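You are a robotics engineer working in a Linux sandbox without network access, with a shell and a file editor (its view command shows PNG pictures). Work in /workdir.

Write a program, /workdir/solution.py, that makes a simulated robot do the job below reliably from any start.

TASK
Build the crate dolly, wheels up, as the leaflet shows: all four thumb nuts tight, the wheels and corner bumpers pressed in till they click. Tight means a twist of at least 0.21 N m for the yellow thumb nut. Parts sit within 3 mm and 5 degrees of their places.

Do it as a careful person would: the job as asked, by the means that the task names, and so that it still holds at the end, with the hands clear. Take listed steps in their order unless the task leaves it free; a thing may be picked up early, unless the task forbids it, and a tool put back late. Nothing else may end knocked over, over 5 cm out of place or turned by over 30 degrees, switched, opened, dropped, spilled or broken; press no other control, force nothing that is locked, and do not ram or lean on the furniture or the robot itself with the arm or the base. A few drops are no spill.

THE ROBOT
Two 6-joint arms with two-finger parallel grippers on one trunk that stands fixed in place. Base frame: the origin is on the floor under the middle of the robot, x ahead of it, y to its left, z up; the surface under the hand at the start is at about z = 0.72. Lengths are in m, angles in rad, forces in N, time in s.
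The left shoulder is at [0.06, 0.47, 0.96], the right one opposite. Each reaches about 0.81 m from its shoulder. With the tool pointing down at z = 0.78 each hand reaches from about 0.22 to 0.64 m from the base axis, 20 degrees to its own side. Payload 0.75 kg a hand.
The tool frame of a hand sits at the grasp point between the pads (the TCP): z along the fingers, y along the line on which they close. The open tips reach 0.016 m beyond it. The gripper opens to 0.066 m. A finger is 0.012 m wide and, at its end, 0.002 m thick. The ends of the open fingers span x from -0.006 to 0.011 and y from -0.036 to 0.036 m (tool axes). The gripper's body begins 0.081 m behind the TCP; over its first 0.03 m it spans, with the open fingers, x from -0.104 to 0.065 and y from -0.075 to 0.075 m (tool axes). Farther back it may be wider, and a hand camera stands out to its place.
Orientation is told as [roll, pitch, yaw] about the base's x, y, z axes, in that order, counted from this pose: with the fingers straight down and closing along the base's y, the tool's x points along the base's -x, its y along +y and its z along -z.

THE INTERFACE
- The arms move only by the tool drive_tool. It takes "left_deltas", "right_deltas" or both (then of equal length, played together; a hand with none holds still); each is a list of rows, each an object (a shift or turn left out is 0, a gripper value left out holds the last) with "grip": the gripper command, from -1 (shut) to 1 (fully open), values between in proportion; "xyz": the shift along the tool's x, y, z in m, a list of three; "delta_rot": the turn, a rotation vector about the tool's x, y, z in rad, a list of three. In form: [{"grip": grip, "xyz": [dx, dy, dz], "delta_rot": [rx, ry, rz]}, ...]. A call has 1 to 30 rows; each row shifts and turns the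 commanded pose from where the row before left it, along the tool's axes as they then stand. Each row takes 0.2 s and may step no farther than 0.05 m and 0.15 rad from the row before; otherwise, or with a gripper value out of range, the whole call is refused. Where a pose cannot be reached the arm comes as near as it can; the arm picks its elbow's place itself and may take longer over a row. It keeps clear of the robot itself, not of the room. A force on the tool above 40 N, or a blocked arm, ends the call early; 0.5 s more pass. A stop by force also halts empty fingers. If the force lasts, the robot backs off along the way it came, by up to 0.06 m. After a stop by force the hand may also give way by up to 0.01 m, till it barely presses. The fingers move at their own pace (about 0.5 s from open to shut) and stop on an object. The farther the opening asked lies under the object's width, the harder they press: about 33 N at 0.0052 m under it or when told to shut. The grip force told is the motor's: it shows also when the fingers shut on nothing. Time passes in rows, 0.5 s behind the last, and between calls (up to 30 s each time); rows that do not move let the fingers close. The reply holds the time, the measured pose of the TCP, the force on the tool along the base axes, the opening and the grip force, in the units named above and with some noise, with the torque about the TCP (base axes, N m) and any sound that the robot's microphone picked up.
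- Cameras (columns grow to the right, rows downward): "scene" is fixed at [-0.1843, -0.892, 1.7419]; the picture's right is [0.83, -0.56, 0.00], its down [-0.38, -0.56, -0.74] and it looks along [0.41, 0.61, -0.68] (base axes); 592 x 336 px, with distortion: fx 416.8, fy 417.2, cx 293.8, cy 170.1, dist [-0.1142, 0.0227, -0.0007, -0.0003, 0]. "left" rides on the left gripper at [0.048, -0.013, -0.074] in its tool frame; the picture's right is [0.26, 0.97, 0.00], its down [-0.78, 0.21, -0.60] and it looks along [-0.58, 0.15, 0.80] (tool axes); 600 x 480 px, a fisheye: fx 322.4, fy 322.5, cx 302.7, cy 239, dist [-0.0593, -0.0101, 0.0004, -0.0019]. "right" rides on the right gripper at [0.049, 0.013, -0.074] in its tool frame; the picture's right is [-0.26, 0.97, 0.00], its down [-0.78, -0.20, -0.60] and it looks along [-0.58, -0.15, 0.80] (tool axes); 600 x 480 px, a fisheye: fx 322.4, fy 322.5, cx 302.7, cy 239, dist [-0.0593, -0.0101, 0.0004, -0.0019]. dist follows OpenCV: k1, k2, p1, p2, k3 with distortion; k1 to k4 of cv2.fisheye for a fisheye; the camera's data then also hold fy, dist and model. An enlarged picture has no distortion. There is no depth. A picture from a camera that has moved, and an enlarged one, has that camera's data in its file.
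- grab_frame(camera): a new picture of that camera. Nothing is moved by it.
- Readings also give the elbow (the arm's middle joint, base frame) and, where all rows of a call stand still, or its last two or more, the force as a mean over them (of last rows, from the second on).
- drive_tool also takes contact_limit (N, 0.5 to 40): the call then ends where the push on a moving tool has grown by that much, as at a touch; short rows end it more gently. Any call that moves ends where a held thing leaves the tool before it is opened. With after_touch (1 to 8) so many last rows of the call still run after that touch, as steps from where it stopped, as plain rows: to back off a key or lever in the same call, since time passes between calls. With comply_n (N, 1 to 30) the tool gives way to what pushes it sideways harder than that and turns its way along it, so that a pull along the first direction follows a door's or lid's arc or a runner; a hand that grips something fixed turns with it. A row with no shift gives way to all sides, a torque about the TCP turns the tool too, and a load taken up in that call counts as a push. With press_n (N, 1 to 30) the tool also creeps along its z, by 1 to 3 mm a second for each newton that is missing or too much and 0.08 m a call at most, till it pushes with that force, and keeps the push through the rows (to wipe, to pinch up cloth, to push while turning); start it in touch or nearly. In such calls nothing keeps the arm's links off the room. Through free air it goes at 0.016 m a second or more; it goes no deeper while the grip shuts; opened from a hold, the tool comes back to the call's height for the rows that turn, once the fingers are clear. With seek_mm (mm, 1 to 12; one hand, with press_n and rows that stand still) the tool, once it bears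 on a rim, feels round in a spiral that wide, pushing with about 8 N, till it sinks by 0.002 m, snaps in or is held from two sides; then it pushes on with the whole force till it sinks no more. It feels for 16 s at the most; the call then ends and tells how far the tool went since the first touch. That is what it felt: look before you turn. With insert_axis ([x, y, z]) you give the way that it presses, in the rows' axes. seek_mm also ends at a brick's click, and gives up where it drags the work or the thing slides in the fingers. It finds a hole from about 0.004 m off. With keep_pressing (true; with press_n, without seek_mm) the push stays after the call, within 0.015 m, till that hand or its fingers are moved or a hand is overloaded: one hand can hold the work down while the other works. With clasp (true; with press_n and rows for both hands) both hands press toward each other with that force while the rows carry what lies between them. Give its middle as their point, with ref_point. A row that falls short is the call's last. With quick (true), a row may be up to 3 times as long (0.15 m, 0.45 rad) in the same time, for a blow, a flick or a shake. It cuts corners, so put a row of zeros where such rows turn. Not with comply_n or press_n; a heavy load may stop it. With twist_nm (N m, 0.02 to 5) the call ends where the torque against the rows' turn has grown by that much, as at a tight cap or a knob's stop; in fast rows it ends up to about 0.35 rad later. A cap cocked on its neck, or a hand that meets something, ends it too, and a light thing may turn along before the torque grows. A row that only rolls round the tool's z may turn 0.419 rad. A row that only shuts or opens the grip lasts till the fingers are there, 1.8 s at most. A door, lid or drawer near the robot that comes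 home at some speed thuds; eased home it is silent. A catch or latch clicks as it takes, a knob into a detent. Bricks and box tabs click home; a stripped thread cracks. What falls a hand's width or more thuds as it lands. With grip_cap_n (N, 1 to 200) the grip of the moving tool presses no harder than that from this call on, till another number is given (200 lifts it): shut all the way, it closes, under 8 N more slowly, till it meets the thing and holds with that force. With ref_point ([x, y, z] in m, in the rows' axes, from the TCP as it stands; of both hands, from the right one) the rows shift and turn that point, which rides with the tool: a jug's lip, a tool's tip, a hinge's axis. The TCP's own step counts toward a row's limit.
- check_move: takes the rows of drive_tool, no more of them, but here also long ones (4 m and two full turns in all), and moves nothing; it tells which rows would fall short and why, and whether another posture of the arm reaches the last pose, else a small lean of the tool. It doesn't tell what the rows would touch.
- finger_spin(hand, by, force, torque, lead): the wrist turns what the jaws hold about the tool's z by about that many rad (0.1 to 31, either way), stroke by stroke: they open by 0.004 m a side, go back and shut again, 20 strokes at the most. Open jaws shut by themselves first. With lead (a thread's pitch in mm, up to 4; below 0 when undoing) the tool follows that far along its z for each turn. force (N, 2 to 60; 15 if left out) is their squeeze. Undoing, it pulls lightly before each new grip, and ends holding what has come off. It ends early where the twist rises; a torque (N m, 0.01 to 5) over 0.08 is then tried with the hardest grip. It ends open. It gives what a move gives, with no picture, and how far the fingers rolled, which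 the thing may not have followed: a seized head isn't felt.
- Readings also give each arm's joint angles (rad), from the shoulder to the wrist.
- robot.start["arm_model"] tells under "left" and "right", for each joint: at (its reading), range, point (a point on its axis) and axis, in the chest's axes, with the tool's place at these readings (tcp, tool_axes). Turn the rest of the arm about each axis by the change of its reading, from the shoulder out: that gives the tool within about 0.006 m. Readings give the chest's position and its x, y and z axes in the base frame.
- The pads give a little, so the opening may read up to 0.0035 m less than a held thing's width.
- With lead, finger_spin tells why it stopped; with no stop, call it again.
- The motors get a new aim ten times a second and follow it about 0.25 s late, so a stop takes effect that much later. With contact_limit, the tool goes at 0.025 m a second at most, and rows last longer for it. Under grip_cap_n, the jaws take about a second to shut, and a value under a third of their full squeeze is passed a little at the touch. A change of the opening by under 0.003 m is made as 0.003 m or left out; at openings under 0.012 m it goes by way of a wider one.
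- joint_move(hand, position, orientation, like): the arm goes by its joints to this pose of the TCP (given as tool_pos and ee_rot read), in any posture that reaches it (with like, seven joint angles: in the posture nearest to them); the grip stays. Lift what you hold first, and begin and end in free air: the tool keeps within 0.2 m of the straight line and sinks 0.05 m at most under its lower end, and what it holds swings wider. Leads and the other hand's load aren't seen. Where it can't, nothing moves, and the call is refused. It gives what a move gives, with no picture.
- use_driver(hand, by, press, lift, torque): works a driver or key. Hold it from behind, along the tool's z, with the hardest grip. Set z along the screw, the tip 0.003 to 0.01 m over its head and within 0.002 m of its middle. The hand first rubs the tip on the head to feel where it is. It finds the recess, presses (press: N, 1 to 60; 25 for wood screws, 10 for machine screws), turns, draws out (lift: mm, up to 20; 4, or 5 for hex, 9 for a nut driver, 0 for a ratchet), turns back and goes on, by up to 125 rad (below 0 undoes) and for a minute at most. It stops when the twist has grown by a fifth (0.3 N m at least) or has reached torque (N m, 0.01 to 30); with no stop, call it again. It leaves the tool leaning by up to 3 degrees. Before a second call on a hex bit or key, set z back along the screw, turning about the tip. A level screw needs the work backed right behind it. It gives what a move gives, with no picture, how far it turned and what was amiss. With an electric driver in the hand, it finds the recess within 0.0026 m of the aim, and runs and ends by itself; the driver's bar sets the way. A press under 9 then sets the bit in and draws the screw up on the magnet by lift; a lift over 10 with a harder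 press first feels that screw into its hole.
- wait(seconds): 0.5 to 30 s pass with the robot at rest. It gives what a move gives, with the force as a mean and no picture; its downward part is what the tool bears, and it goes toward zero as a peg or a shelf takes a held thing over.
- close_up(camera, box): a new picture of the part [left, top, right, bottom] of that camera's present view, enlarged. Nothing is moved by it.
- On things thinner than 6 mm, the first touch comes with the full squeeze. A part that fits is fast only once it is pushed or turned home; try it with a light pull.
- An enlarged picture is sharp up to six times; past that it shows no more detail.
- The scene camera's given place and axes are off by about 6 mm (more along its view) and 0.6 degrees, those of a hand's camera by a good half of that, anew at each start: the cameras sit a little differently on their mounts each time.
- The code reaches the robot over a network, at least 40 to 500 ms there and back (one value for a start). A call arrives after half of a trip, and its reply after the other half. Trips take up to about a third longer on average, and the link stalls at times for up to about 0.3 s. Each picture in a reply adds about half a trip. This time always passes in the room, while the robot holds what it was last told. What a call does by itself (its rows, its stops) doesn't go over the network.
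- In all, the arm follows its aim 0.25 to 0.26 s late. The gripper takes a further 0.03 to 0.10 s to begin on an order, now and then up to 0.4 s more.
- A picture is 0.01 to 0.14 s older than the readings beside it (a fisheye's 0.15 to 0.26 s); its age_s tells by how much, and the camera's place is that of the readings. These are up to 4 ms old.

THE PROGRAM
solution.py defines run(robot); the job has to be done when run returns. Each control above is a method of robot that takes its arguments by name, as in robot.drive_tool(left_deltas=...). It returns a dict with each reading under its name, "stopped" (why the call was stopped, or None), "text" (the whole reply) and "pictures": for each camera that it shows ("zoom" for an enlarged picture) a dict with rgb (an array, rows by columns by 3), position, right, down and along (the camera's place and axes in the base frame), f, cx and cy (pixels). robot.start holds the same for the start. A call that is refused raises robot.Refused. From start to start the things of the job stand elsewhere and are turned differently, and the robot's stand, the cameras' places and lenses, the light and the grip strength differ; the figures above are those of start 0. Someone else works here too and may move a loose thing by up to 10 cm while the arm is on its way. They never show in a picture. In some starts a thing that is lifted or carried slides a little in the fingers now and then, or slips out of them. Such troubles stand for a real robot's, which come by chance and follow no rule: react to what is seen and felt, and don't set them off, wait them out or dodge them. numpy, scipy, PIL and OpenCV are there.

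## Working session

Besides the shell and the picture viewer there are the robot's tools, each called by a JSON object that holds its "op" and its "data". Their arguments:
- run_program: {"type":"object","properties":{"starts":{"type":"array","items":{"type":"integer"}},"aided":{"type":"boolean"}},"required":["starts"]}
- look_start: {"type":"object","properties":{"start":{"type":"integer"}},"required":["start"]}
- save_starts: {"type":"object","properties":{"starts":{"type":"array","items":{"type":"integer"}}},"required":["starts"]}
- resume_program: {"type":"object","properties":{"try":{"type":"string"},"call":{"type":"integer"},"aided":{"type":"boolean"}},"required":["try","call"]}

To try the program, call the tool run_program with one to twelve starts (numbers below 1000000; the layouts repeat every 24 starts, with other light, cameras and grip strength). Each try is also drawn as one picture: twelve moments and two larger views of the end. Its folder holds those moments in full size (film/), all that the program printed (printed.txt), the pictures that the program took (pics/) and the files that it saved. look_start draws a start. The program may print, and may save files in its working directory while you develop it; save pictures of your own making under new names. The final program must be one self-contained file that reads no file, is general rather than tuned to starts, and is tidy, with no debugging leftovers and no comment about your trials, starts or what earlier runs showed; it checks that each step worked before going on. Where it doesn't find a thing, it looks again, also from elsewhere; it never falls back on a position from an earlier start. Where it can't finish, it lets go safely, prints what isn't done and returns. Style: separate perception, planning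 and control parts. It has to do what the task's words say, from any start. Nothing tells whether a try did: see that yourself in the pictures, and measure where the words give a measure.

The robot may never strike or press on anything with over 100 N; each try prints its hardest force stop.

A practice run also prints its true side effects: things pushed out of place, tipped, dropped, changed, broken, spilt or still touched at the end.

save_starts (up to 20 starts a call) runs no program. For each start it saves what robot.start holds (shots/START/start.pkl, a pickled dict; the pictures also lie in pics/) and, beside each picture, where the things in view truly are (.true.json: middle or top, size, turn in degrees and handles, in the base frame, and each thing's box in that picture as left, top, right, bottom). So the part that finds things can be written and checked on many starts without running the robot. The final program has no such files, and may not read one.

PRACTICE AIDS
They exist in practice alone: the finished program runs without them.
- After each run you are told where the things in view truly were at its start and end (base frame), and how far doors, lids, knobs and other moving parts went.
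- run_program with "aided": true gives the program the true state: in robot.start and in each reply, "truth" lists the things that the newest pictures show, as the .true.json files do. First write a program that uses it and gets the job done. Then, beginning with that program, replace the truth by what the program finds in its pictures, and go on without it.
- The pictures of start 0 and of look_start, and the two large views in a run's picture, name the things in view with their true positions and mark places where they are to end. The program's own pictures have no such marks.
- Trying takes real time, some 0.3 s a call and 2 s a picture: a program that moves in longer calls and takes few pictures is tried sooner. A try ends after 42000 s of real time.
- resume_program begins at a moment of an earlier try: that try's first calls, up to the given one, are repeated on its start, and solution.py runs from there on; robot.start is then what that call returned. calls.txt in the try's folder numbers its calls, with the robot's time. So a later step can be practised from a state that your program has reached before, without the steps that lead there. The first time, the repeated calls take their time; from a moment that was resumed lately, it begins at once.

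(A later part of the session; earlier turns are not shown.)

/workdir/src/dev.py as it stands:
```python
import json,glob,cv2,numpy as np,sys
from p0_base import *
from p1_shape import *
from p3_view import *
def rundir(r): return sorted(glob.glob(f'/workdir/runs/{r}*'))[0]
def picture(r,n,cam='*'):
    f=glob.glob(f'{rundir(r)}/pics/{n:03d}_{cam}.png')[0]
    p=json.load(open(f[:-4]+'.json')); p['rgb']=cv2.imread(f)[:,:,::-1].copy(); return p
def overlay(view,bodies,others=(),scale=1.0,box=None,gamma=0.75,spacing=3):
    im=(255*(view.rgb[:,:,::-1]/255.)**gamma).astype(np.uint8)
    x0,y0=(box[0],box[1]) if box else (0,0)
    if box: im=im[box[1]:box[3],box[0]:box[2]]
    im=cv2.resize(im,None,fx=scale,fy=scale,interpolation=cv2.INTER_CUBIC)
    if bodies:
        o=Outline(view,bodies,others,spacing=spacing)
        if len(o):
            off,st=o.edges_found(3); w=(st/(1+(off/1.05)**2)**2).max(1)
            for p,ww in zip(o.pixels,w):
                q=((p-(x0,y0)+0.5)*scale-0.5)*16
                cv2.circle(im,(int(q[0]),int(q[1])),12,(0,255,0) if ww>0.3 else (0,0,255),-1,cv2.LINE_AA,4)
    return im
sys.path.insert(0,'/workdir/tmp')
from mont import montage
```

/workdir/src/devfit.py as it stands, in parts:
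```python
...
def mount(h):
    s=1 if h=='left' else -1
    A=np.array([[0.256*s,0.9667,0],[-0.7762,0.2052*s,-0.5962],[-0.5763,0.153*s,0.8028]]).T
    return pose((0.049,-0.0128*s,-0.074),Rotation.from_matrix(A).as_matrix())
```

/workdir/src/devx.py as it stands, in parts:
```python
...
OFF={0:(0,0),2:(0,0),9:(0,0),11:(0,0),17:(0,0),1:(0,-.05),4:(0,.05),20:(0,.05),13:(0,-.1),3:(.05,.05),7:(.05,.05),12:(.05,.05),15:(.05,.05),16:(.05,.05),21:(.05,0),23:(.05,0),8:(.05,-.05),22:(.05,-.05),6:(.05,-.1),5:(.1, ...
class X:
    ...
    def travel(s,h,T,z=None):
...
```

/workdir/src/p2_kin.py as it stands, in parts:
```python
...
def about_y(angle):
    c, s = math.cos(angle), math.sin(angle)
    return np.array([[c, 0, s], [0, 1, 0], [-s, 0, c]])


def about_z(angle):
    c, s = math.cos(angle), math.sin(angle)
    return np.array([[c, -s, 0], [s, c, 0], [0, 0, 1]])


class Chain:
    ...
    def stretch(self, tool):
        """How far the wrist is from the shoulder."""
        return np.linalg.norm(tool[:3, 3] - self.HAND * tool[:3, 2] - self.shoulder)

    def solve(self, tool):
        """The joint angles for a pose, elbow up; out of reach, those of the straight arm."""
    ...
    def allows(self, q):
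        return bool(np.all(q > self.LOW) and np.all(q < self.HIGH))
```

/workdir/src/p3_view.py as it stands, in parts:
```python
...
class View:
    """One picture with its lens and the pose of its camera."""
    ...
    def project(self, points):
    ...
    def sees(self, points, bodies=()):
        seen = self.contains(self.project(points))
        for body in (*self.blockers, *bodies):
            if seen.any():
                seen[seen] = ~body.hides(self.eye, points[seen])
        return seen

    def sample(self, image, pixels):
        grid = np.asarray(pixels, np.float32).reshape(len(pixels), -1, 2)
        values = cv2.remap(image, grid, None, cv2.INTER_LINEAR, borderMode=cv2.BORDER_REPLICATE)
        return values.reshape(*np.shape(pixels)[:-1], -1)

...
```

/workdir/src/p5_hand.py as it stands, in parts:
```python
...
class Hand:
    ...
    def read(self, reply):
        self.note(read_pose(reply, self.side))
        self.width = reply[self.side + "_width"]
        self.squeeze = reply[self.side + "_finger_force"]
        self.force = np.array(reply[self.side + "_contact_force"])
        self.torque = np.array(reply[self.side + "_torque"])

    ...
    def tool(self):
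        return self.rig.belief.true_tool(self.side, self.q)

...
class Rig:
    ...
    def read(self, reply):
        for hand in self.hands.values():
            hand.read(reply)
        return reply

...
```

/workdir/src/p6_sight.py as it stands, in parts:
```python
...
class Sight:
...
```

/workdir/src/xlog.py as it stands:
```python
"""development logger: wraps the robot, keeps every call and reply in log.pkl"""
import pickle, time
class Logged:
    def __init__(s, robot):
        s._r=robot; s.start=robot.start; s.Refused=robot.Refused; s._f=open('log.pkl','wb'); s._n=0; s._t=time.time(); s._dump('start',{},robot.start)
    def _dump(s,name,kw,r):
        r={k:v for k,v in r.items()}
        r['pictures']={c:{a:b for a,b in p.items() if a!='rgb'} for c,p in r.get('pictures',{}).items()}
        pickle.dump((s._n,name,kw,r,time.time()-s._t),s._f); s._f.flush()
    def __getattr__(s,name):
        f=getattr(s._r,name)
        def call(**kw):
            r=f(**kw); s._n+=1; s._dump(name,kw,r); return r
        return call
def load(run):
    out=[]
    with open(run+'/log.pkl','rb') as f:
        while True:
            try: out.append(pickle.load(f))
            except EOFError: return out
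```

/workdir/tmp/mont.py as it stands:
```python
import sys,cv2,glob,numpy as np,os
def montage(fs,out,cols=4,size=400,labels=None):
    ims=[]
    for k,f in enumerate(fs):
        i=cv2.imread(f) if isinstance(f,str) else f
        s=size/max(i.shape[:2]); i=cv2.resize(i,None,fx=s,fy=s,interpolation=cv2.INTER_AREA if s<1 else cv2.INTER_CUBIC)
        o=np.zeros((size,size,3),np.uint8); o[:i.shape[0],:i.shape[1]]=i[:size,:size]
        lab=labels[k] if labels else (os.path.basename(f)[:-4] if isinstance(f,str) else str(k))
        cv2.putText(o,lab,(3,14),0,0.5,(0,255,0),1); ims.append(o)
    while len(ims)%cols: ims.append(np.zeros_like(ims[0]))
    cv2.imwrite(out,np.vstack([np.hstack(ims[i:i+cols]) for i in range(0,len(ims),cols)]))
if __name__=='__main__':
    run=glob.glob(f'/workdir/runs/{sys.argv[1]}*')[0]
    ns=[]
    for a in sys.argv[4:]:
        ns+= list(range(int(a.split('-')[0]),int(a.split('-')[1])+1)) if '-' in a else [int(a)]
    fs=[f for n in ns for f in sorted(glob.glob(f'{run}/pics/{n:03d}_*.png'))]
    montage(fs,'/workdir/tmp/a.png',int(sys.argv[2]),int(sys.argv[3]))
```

View /workdir/tmp/a.png

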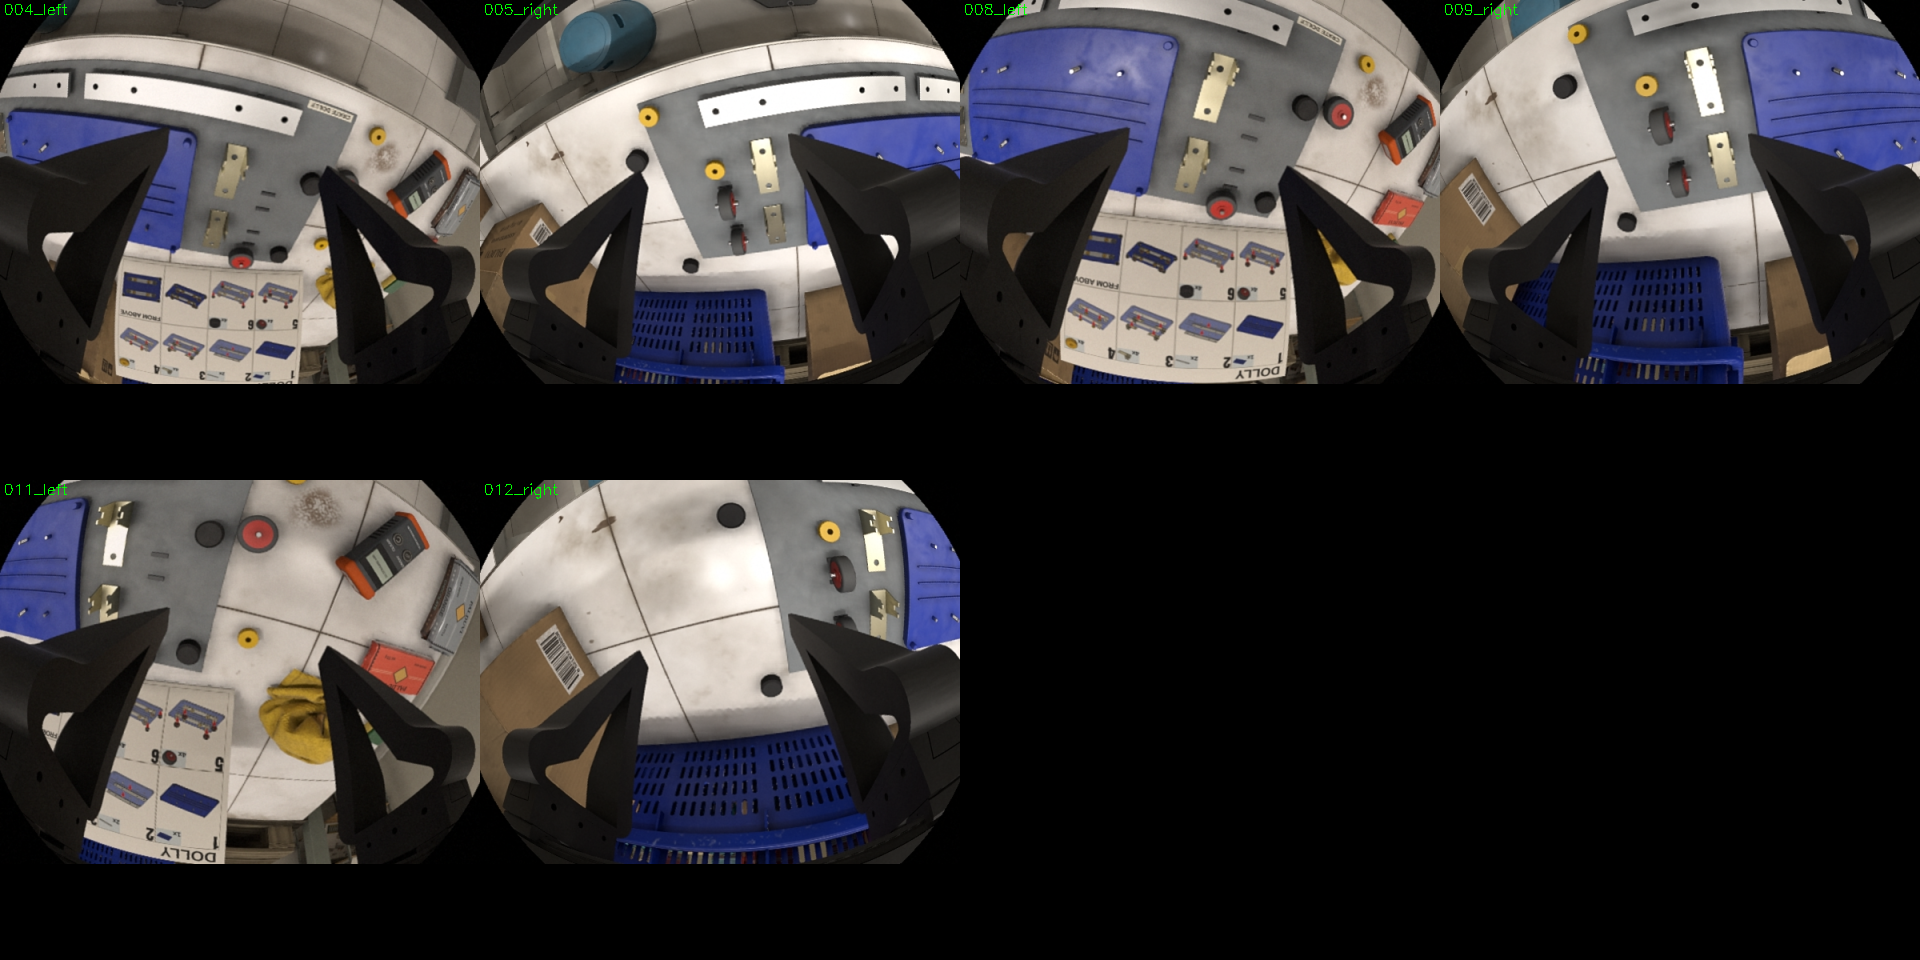

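```bash
cd /workdir
cat > tmp/col.py <<'E'
import sys; sys.path.insert(0,'/workdir/src')
from dev import *
import pickle
ims=[]
for s in range(24):
    d=pickle.load(open(f'/workdir/shots/{s}/start.pkl','rb'))
    ims.append(d['pictures']['left' if s%2 else 'right']['rgb'][:,:,::-1].copy())
montage(ims,'/workdir/tmp/a.png',6,320)
E
python3 tmp/col.py; grep -E "lift|drag|down|peg" runs/016_start0/x.txt | cut -c1-170 | tail -26
```

```text
79 down 4 rel [-2.2  1.5  0.6  7.9  7.   2.5] F [-8.7  9.1  1.2] Mz -0.03 w 39.5 sq 33 cmd-read [0.4 0.8 0.3]
80 down -3 rel [-1.   0.2 -0.6  0.9  2.   2.6] F [-5.6  5.1  5.9] Mz 0.08 w 39.5 sq 33 cmd-read [-0.7  2.  -5.4]
110 peg at [367.  153.8 760.1] F [-3.   1.   5.7] Mz -0.01 w 11.2 sq 33 cmd-read [-0.9  3.3 -4.7]
110 peg at [ 369.2 -219.5  760.6] F [2.2 2.4 7. ] Mz -0.02 w 11.2 sq 33 cmd-read [-3.9 -2.8 -5.3]
111 lift left [ 4.9 -0.8  4.8 -2.  -6.4  4.1] [  1.9  -3.5 -13.1] w 11.2
111 lift right [ 4.1  0.   4.8  8.4 -1.4 -4. ] [  0.2   1.3 -11.4] w 11.2
112 drag left [0.8 1.2 1.3 5.1 2.3 0.5] [  5.3 -12.  -10.2] w 11.2
112 drag right [ 0.9 -1.3  1.3 -0.6  2.3  3.2] [ 6.5 10.5 -9.9] w 11.2
113 down left [ 1.1  1.7  1.8  2.3 -1.5  3.5] [ 1.4 -5.7 -2.1] w 11.2
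113 down right [ 1.2 -1.5  1.9 -3.5  3.7  2.2] [1.9 5.7 0.8] w 11.2
143 peg at [236.6 151.8 773.4] F [ 0.5 -0.7  2.8] Mz -0.02 w 11.2 sq 33 cmd-read [-2.5  2.2 -3.2]
143 peg at [ 237.7 -222.6  775.3] F [0.1 0.5 6. ] Mz 0.00 w 11.2 sq 33 cmd-read [-3.3 -2.2 -4.4]
144 lift left [ 2.3 -1.3  2.7 -2.  -3.5  2.8] [  0.3  -2.8 -12.3] w 11.2
144 lift right [ 3.7 -1.4  1.5 -1.7  1.9 -8.9] [-0.5  1.5 -9.4] w 11.2
145 drag left [  5.5  -3.4   2.5  -6.7 -11.9   1.5] [-5.9  9.1  0.7] w 11.2
145 drag right [  1.7  -4.3   1.9 -10.9  -1.7 -14.8] [  7.3   9.  -14.5] w 11.2
146 down left [ 2.5 -0.9  1.3 -2.2 -5.1  1.1] [ 0.9 -1.1  0. ] w 11.2
146 down right [ 0.7 -3.2 -2.7 -6.4 -0.5 -1.4] [-5.2 -0.8 24.8] w 11.2
167 peg at [268.4  76.1 768.6] F [ 0.1 -0.9  3.7] Mz 0.02 w 11.2 sq 33 cmd-read [-0.9  3.2 -3.7]
167 peg at [ 274.8 -297.8  774. ] F [1.  2.7 6.3] Mz -0.05 w 11.2 sq 33 cmd-read [-3.6 -4.  -3.7]
168 lift left [ 4.2 -1.1  2.6 -2.1 -4.3 -4.5] [  0.1  -3.3 -10.5] w 11.2
168 lift right [  2.9  -1.2   2.4  -1.6  -5.3 -11.3] [ -1.    1.7 -10.7] w 11.2
169 drag left [  5.9  -0.8   4.3  -2.6 -17.6  -2.9] [-7.6  6.6 -1.1] w 11.2
169 drag right [  4.7  -0.5   3.5   4.3 -13.   -8.4] [-9.3 -6.2 -1.3] w 11.2
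170 down left [  1.7   0.6  -2.3   0.8 -11.1  -1.4] [-2.6  0.5 15.4] w 11.2
170 down right [ 0.4 -0.1 -3.  -2.5 -4.8  0.5] [-1.2 -1.8 17.2] w 11.2
```

View /workdir/tmp/a.png

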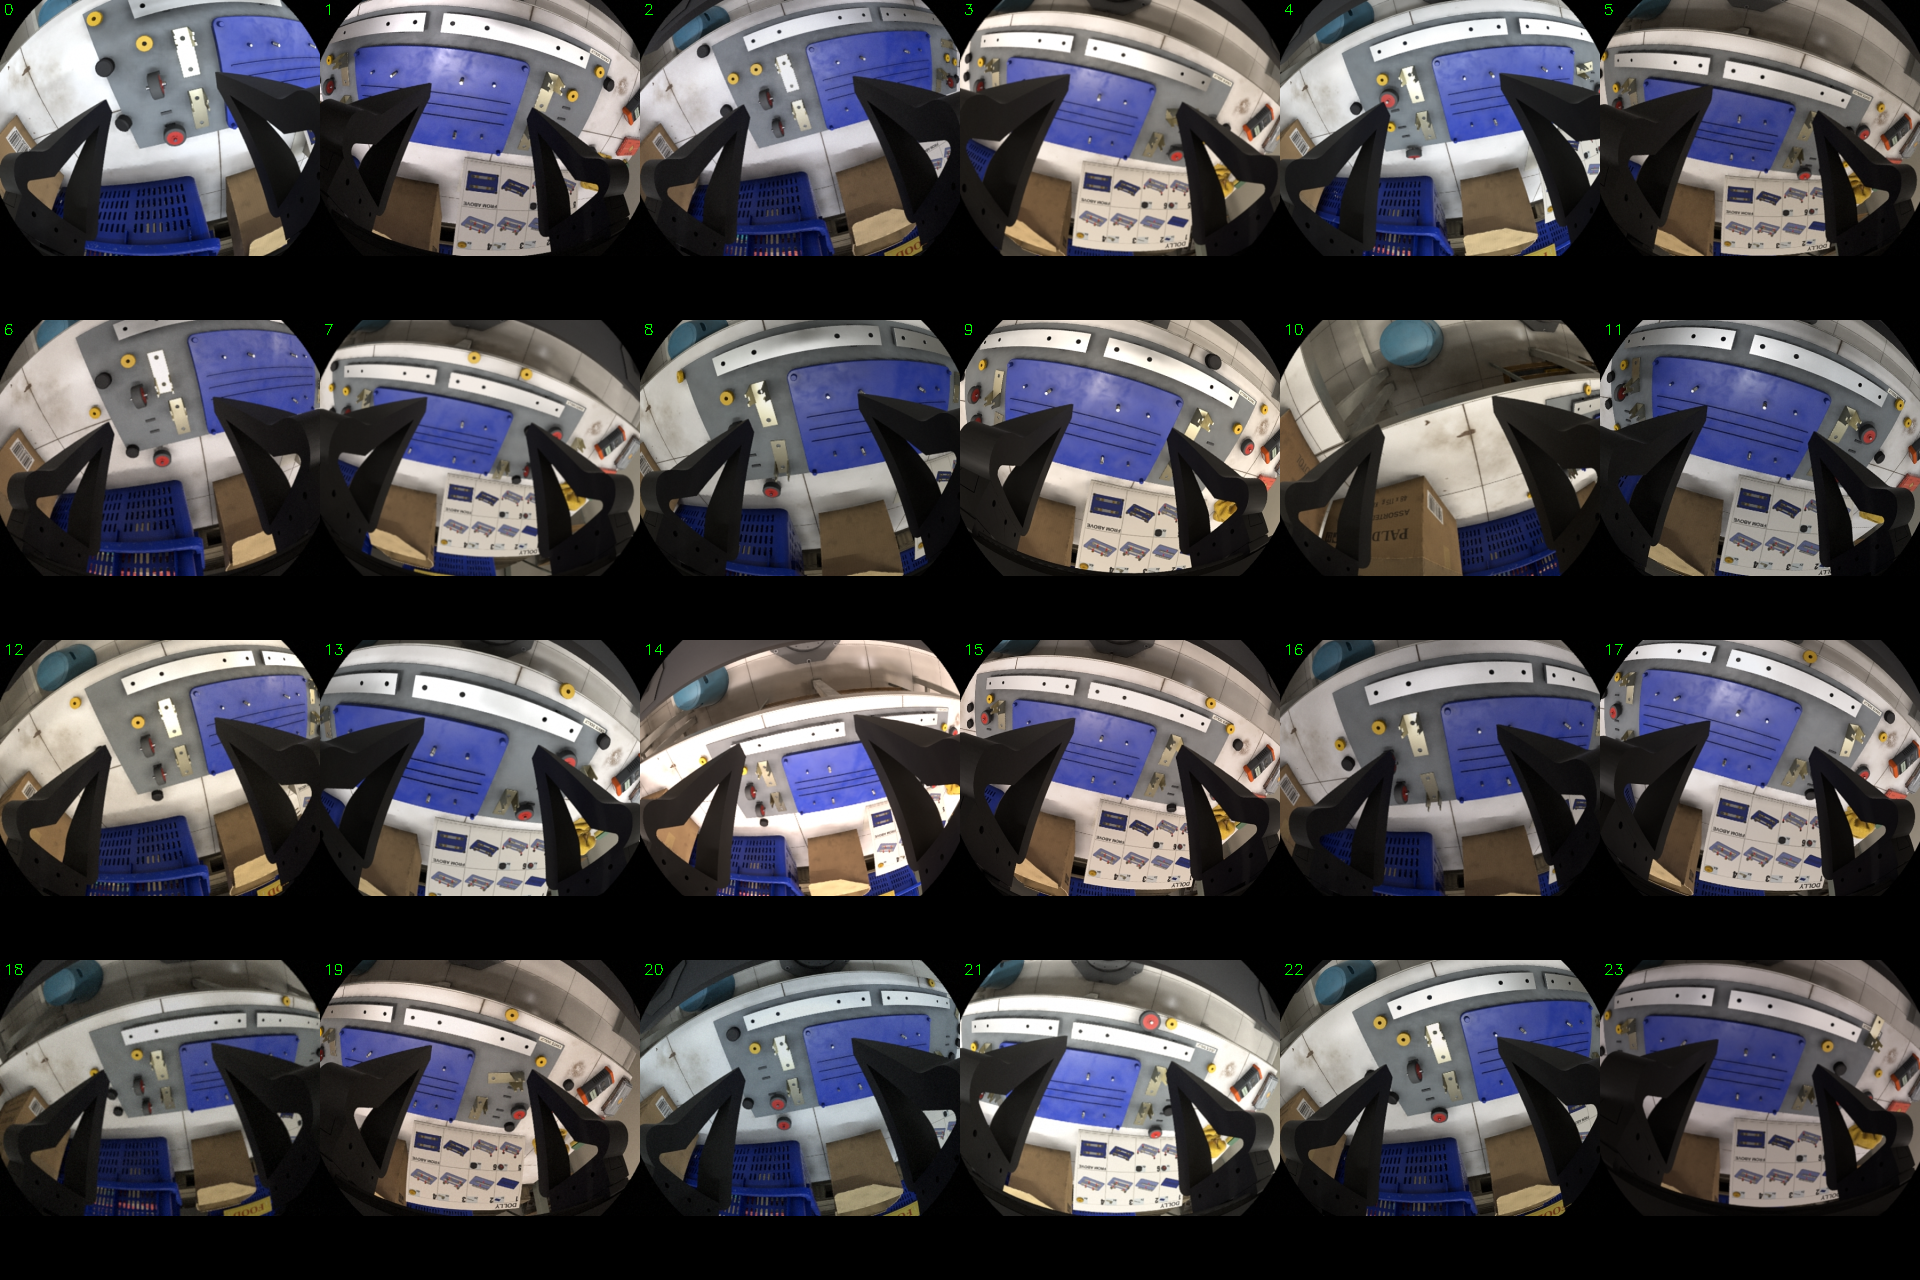

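```bash
cd /workdir && cp -r src src_old && cat > tmp/finddeck.py <<'E'
import sys; sys.path.insert(0,'/workdir/src')
from devx import *
def ramp(v,a,b): return np.clip((v-a)/(b-a),0,1)
def blue(v):
    t=v.tone; return ramp(t[...,2]-(t[...,0]+t[...,1])/2,.15,.4)
def find_deck(views):
    cell=.005
    xs,ys=np.arange(.15,.9,cell),np.arange(-.55,.55,cell)
    grid=np.stack([*np.meshgrid(xs,ys,indexing='ij'),np.full((len(xs),len(ys)),.742)],-1).reshape(-1,3)
    tot=np.zeros(len(grid)); n=np.zeros(len(grid))
    for v in views:
        seen=v.sees(grid); b=v.sample(blue(v),v.project(grid).reshape(len(xs),-1,2)).ravel()
        dark=v.sample(v.tone.mean(2),v.project(grid).reshape(len(xs),-1,2)).ravel()<np.log(65)
        seen&=~(dark&(b<.5))
        tot+=seen*(2*b-1); n+=seen
    ev=(tot/np.maximum(n,1)).reshape(len(xs),-1).astype(np.float32)
    k=np.arange(-60,61)*cell; K=np.stack(np.meshgrid(k,k,indexing='ij'),-1); best=None
    for yaw in np.arange(-30,31,3)*DEG:
        out=(np.abs(K@about_z(yaw)[:2,:2])-DECK_HALF).max(-1)
        ker=np.where(out<0,1,np.where(out<.035,-1,0)).astype(np.float32)
        sc=cv2.filter2D(ev,-1,ker,borderType=cv2.BORDER_CONSTANT)/np.abs(ker).sum()
        i,j=np.unravel_index(sc.argmax(),sc.shape)
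        if best is None or sc[i,j]>best[0]: best=(sc[i,j],xs[i],ys[j],yaw)
    return best
if __name__=='__main__':
  for s in range(24):
    d=pickle.load(open(f'/workdir/shots/{s}/start.pkl','rb')); t=time.time()
    vs={c:View(p) for c,p in d['pictures'].items()}
    o=''
    for use in (['scene'],['left','right'],['scene','left','right']):
        b=find_deck([vs[c] for c in use]); o+=' | %.2f %4.0f %4.0f %3.0f'%(b[0],(b[1]-.481-OFF[s][0])*1000,(b[2]+.03-OFF[s][1])*1000,b[3]/DEG)
    print(s,o,np.array(d['left_tool_pos'])*1000,np.array(d['right_tool_pos'])*1000,'%.1f'%(time.time()-t))
E
OPENBLAS_NUM_THREADS=1 python3 tmp/finddeck.py
```

```text
0  | 0.30  384 -445   0 | 0.70    4   -5  -3 | 0.55    4   -5  -3 [343.3  78.2 992.9] [ 391.5 -330.   967.1] 0.3
1  | 0.51    9    5  -3 | 0.81    9   10   3 | 0.78    4   10   0 [351.3  16.3 983.8] [ 434.5 -338.7  985.4] 0.2
2  | 0.54  -26   15   0 | 0.74    4  -30   3 | 0.66   -1  -10   3 [347.3  57.5 972.2] [ 358.5 -262.  1064.8] 0.2
3  | 0.36   14    0  -3 | 0.78   14   -5   3 | 0.60   14   -5   3 [ 334.5  111.7 1044.7] [ 322.8 -142.8 1050.8] 0.2
4  | 0.90   -6    0   0 | 0.82   -6  -10  -3 | 0.83   -6  -10  -3 [ 269.7  104.8 1066. ] [ 321.8 -145.6 1045.2] 0.2
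5  | 0.91   -6   -5   0 | 0.86   -6   10   0 | 0.91   -6    5   0 [ 339.    96.1 1014.4] [ 322.  -143.6 1027.7] 0.2
6  | 0.44   24    0  -3 | 0.83  -21  -15   0 | 0.63  -21  -15   0 [287.2  -7.5 939.1] [ 444.1 -396.6 1009.7] 0.2
7  | 0.91   19   15   0 | 0.78  -26  -20   6 | 0.66  -11  -10   3 [ 274.3   91.1 1057.4] [ 310.8 -167.7 1045. ] 0.2
8  | 0.93   -1    5   0 | 0.86   -1    5   0 | 0.91   -1    5   0 [ 285.8   36.9 1050. ] [ 406.1 -248.8  965.3] 0.2
9  | 0.43  -11  -60   0 | 0.79    4    0  -3 | 0.71    4    0  -3 [350.6  30.  980.6] [ 358.4 -310.9 1024.2] 0.2
10  | 0.56   19    0   3 | 0.44    9   -5  -3 | 0.47   19    0   3 [350.8  27.7 969.7] [ 231.8 -784.7  973.5] 0.2
11  | 0.67   -6   20   0 | 0.80   -1   30  -3 | 0.76   -1   30   0 [349.7  42.2 986.2] [ 456.8 -302.3  980.2] 0.2
12  | 0.80    4   20   0 | 0.72   -6  -10  -6 | 0.75   -1    0  -3 [321.6 144.1 998.4] [ 380.6 -249.5 1032.4] 0.2
13  | 0.52   -1   -5  -3 | 0.77  -16    0   0 | 0.67   -6    0   0 [287.1  -1.8 939.1] [ 363.  -463.   973.6] 0.2
14  | 0.89   -1   -5   3 | 0.81    4  -40   3 | 0.78   -1  -25   3 [ 321.6  147.  1041.4] [ 271.1 -100.4 1069.6] 0.2
15  | 0.88   -6  -15   3 | 0.78    9   20  -3 | 0.79    4   -5  -3 [ 331.6  120.7 1054.6] [ 271.   -99.7 1062.5] 0.2
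16  | 0.69  -16   25  -3 | 0.75   -6    0   3 | 0.72   -6    0   3 [ 333.3  114.9 1035.9] [ 382.  -166.5  963.7] 0.2
17  | 0.90    4   -5   0 | 0.76  -11    0  -3 | 0.85   -1    0  -3 [ 344.6   75.  1013.3] [ 415.6 -335.8  974. ] 0.2
18  | 0.89   -1  -15  -3 | 0.63  -16    0  -3 | 0.80   -1   -5   0 [ 400.1  217.3 1001.4] [ 317.  -154.9 1055.9] 0.2
19  | 0.72   -6    0   0 | 0.66   -6  -25   0 | 0.79   -6    0   0 [ 344.9   74.  1024.3] [ 414.5 -337.1 1027.4] 0.2
20  | 0.86   -1  -10  -3 | 0.73   19    0  -3 | 0.79    9  -15  -3 [ 333.9  112.  1029.9] [ 303.3 -181.4 1068.7] 0.2
21  | 0.87   -6  -10  -3 | 0.73    9    0  -3 | 0.76    4    0  -3 [ 283.    51.9 1044.4] [ 351.4 -225.3 1030.3] 0.2
22  | 0.39  -11    0  -3 | 0.68   -6   15  -6 | 0.61  -11    5  -3 [348.1  52.  964.6] [ 367.8 -309.1 1006.5] 0.2
23  | 0.76  -11   20   3 | 0.83  -16    0   0 | 0.81  -16    5   0 [ 348.   51. 1009.] [ 362.2 -206.4  980.2] 0.2
```

```bash
cd /workdir && cp tmp/finddeck.py src_old/finddeck.py && sed -i 's#/workdir/src#/workdir/src_old#' src_old/finddeck.py && cat > solution.py <<'E'
import sys; sys.path.insert(0,'/workdir/src_old')
from finddeck import *
def view_pose(h,p,azim=0,dist=.24):
    d=p-h.chain.shoulder; base=math.atan2(d[1],d[0])*.5+azim
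    for pitch in (0,10,20,30,40):
        T=tool((0,0,0),base/DEG,pitch); ray=T[:3,:3]@about_y(-20*DEG)@EZ
        T[:3,3]=p-ray*dist-T[:3,:3]@h.mount[:3,3]
        if h.chain.stretch(T)<.59 and h.chain.allows(h.chain.solve(T)): return T
def run(robot):
    x=X.__new__(X); x.raw=robot; x.robot=Logged(robot); x.f=open('x.txt','a'); x.rig=Rig(x.robot); x.sight=Sight(x.rig); x.B=x.rig.belief
    L,R=x.rig.hands['left'],x.rig.hands['right']
    sc,cx,cy,yaw=find_deck([View(p) for p in robot.start['pictures'].values()])
    pickle.dump((sc,cx,cy,yaw),open('deck.pkl','wb'))
    x.travel(L,tool((.3,.5,.97),0))
    for h,s in ((R,-1),(L,1)):
        for px,py in ((cx-.02,cy+s*.12),(.33,cy+s*.10),(.33,cy+s*.30),(.33,cy+s*.50),(cx,cy+s*.50),(cx-.02,cy+s*.30),(cx+.13,cy+s*.30),(cx+.14,cy+s*.50)):
            T=view_pose(h,np.array([px,py,.73]))
            if T is None: x.p('no pose',px,py); continue
            x.travel(h,T); x.rig.read(x.robot.drive_tool(**{h.side+'_deltas':[{}]})); x.robot.grab_frame(camera=h.side)
        x.travel(h,tool((.3,s*.5,.97),0))
E
```

```text
(no output)
```

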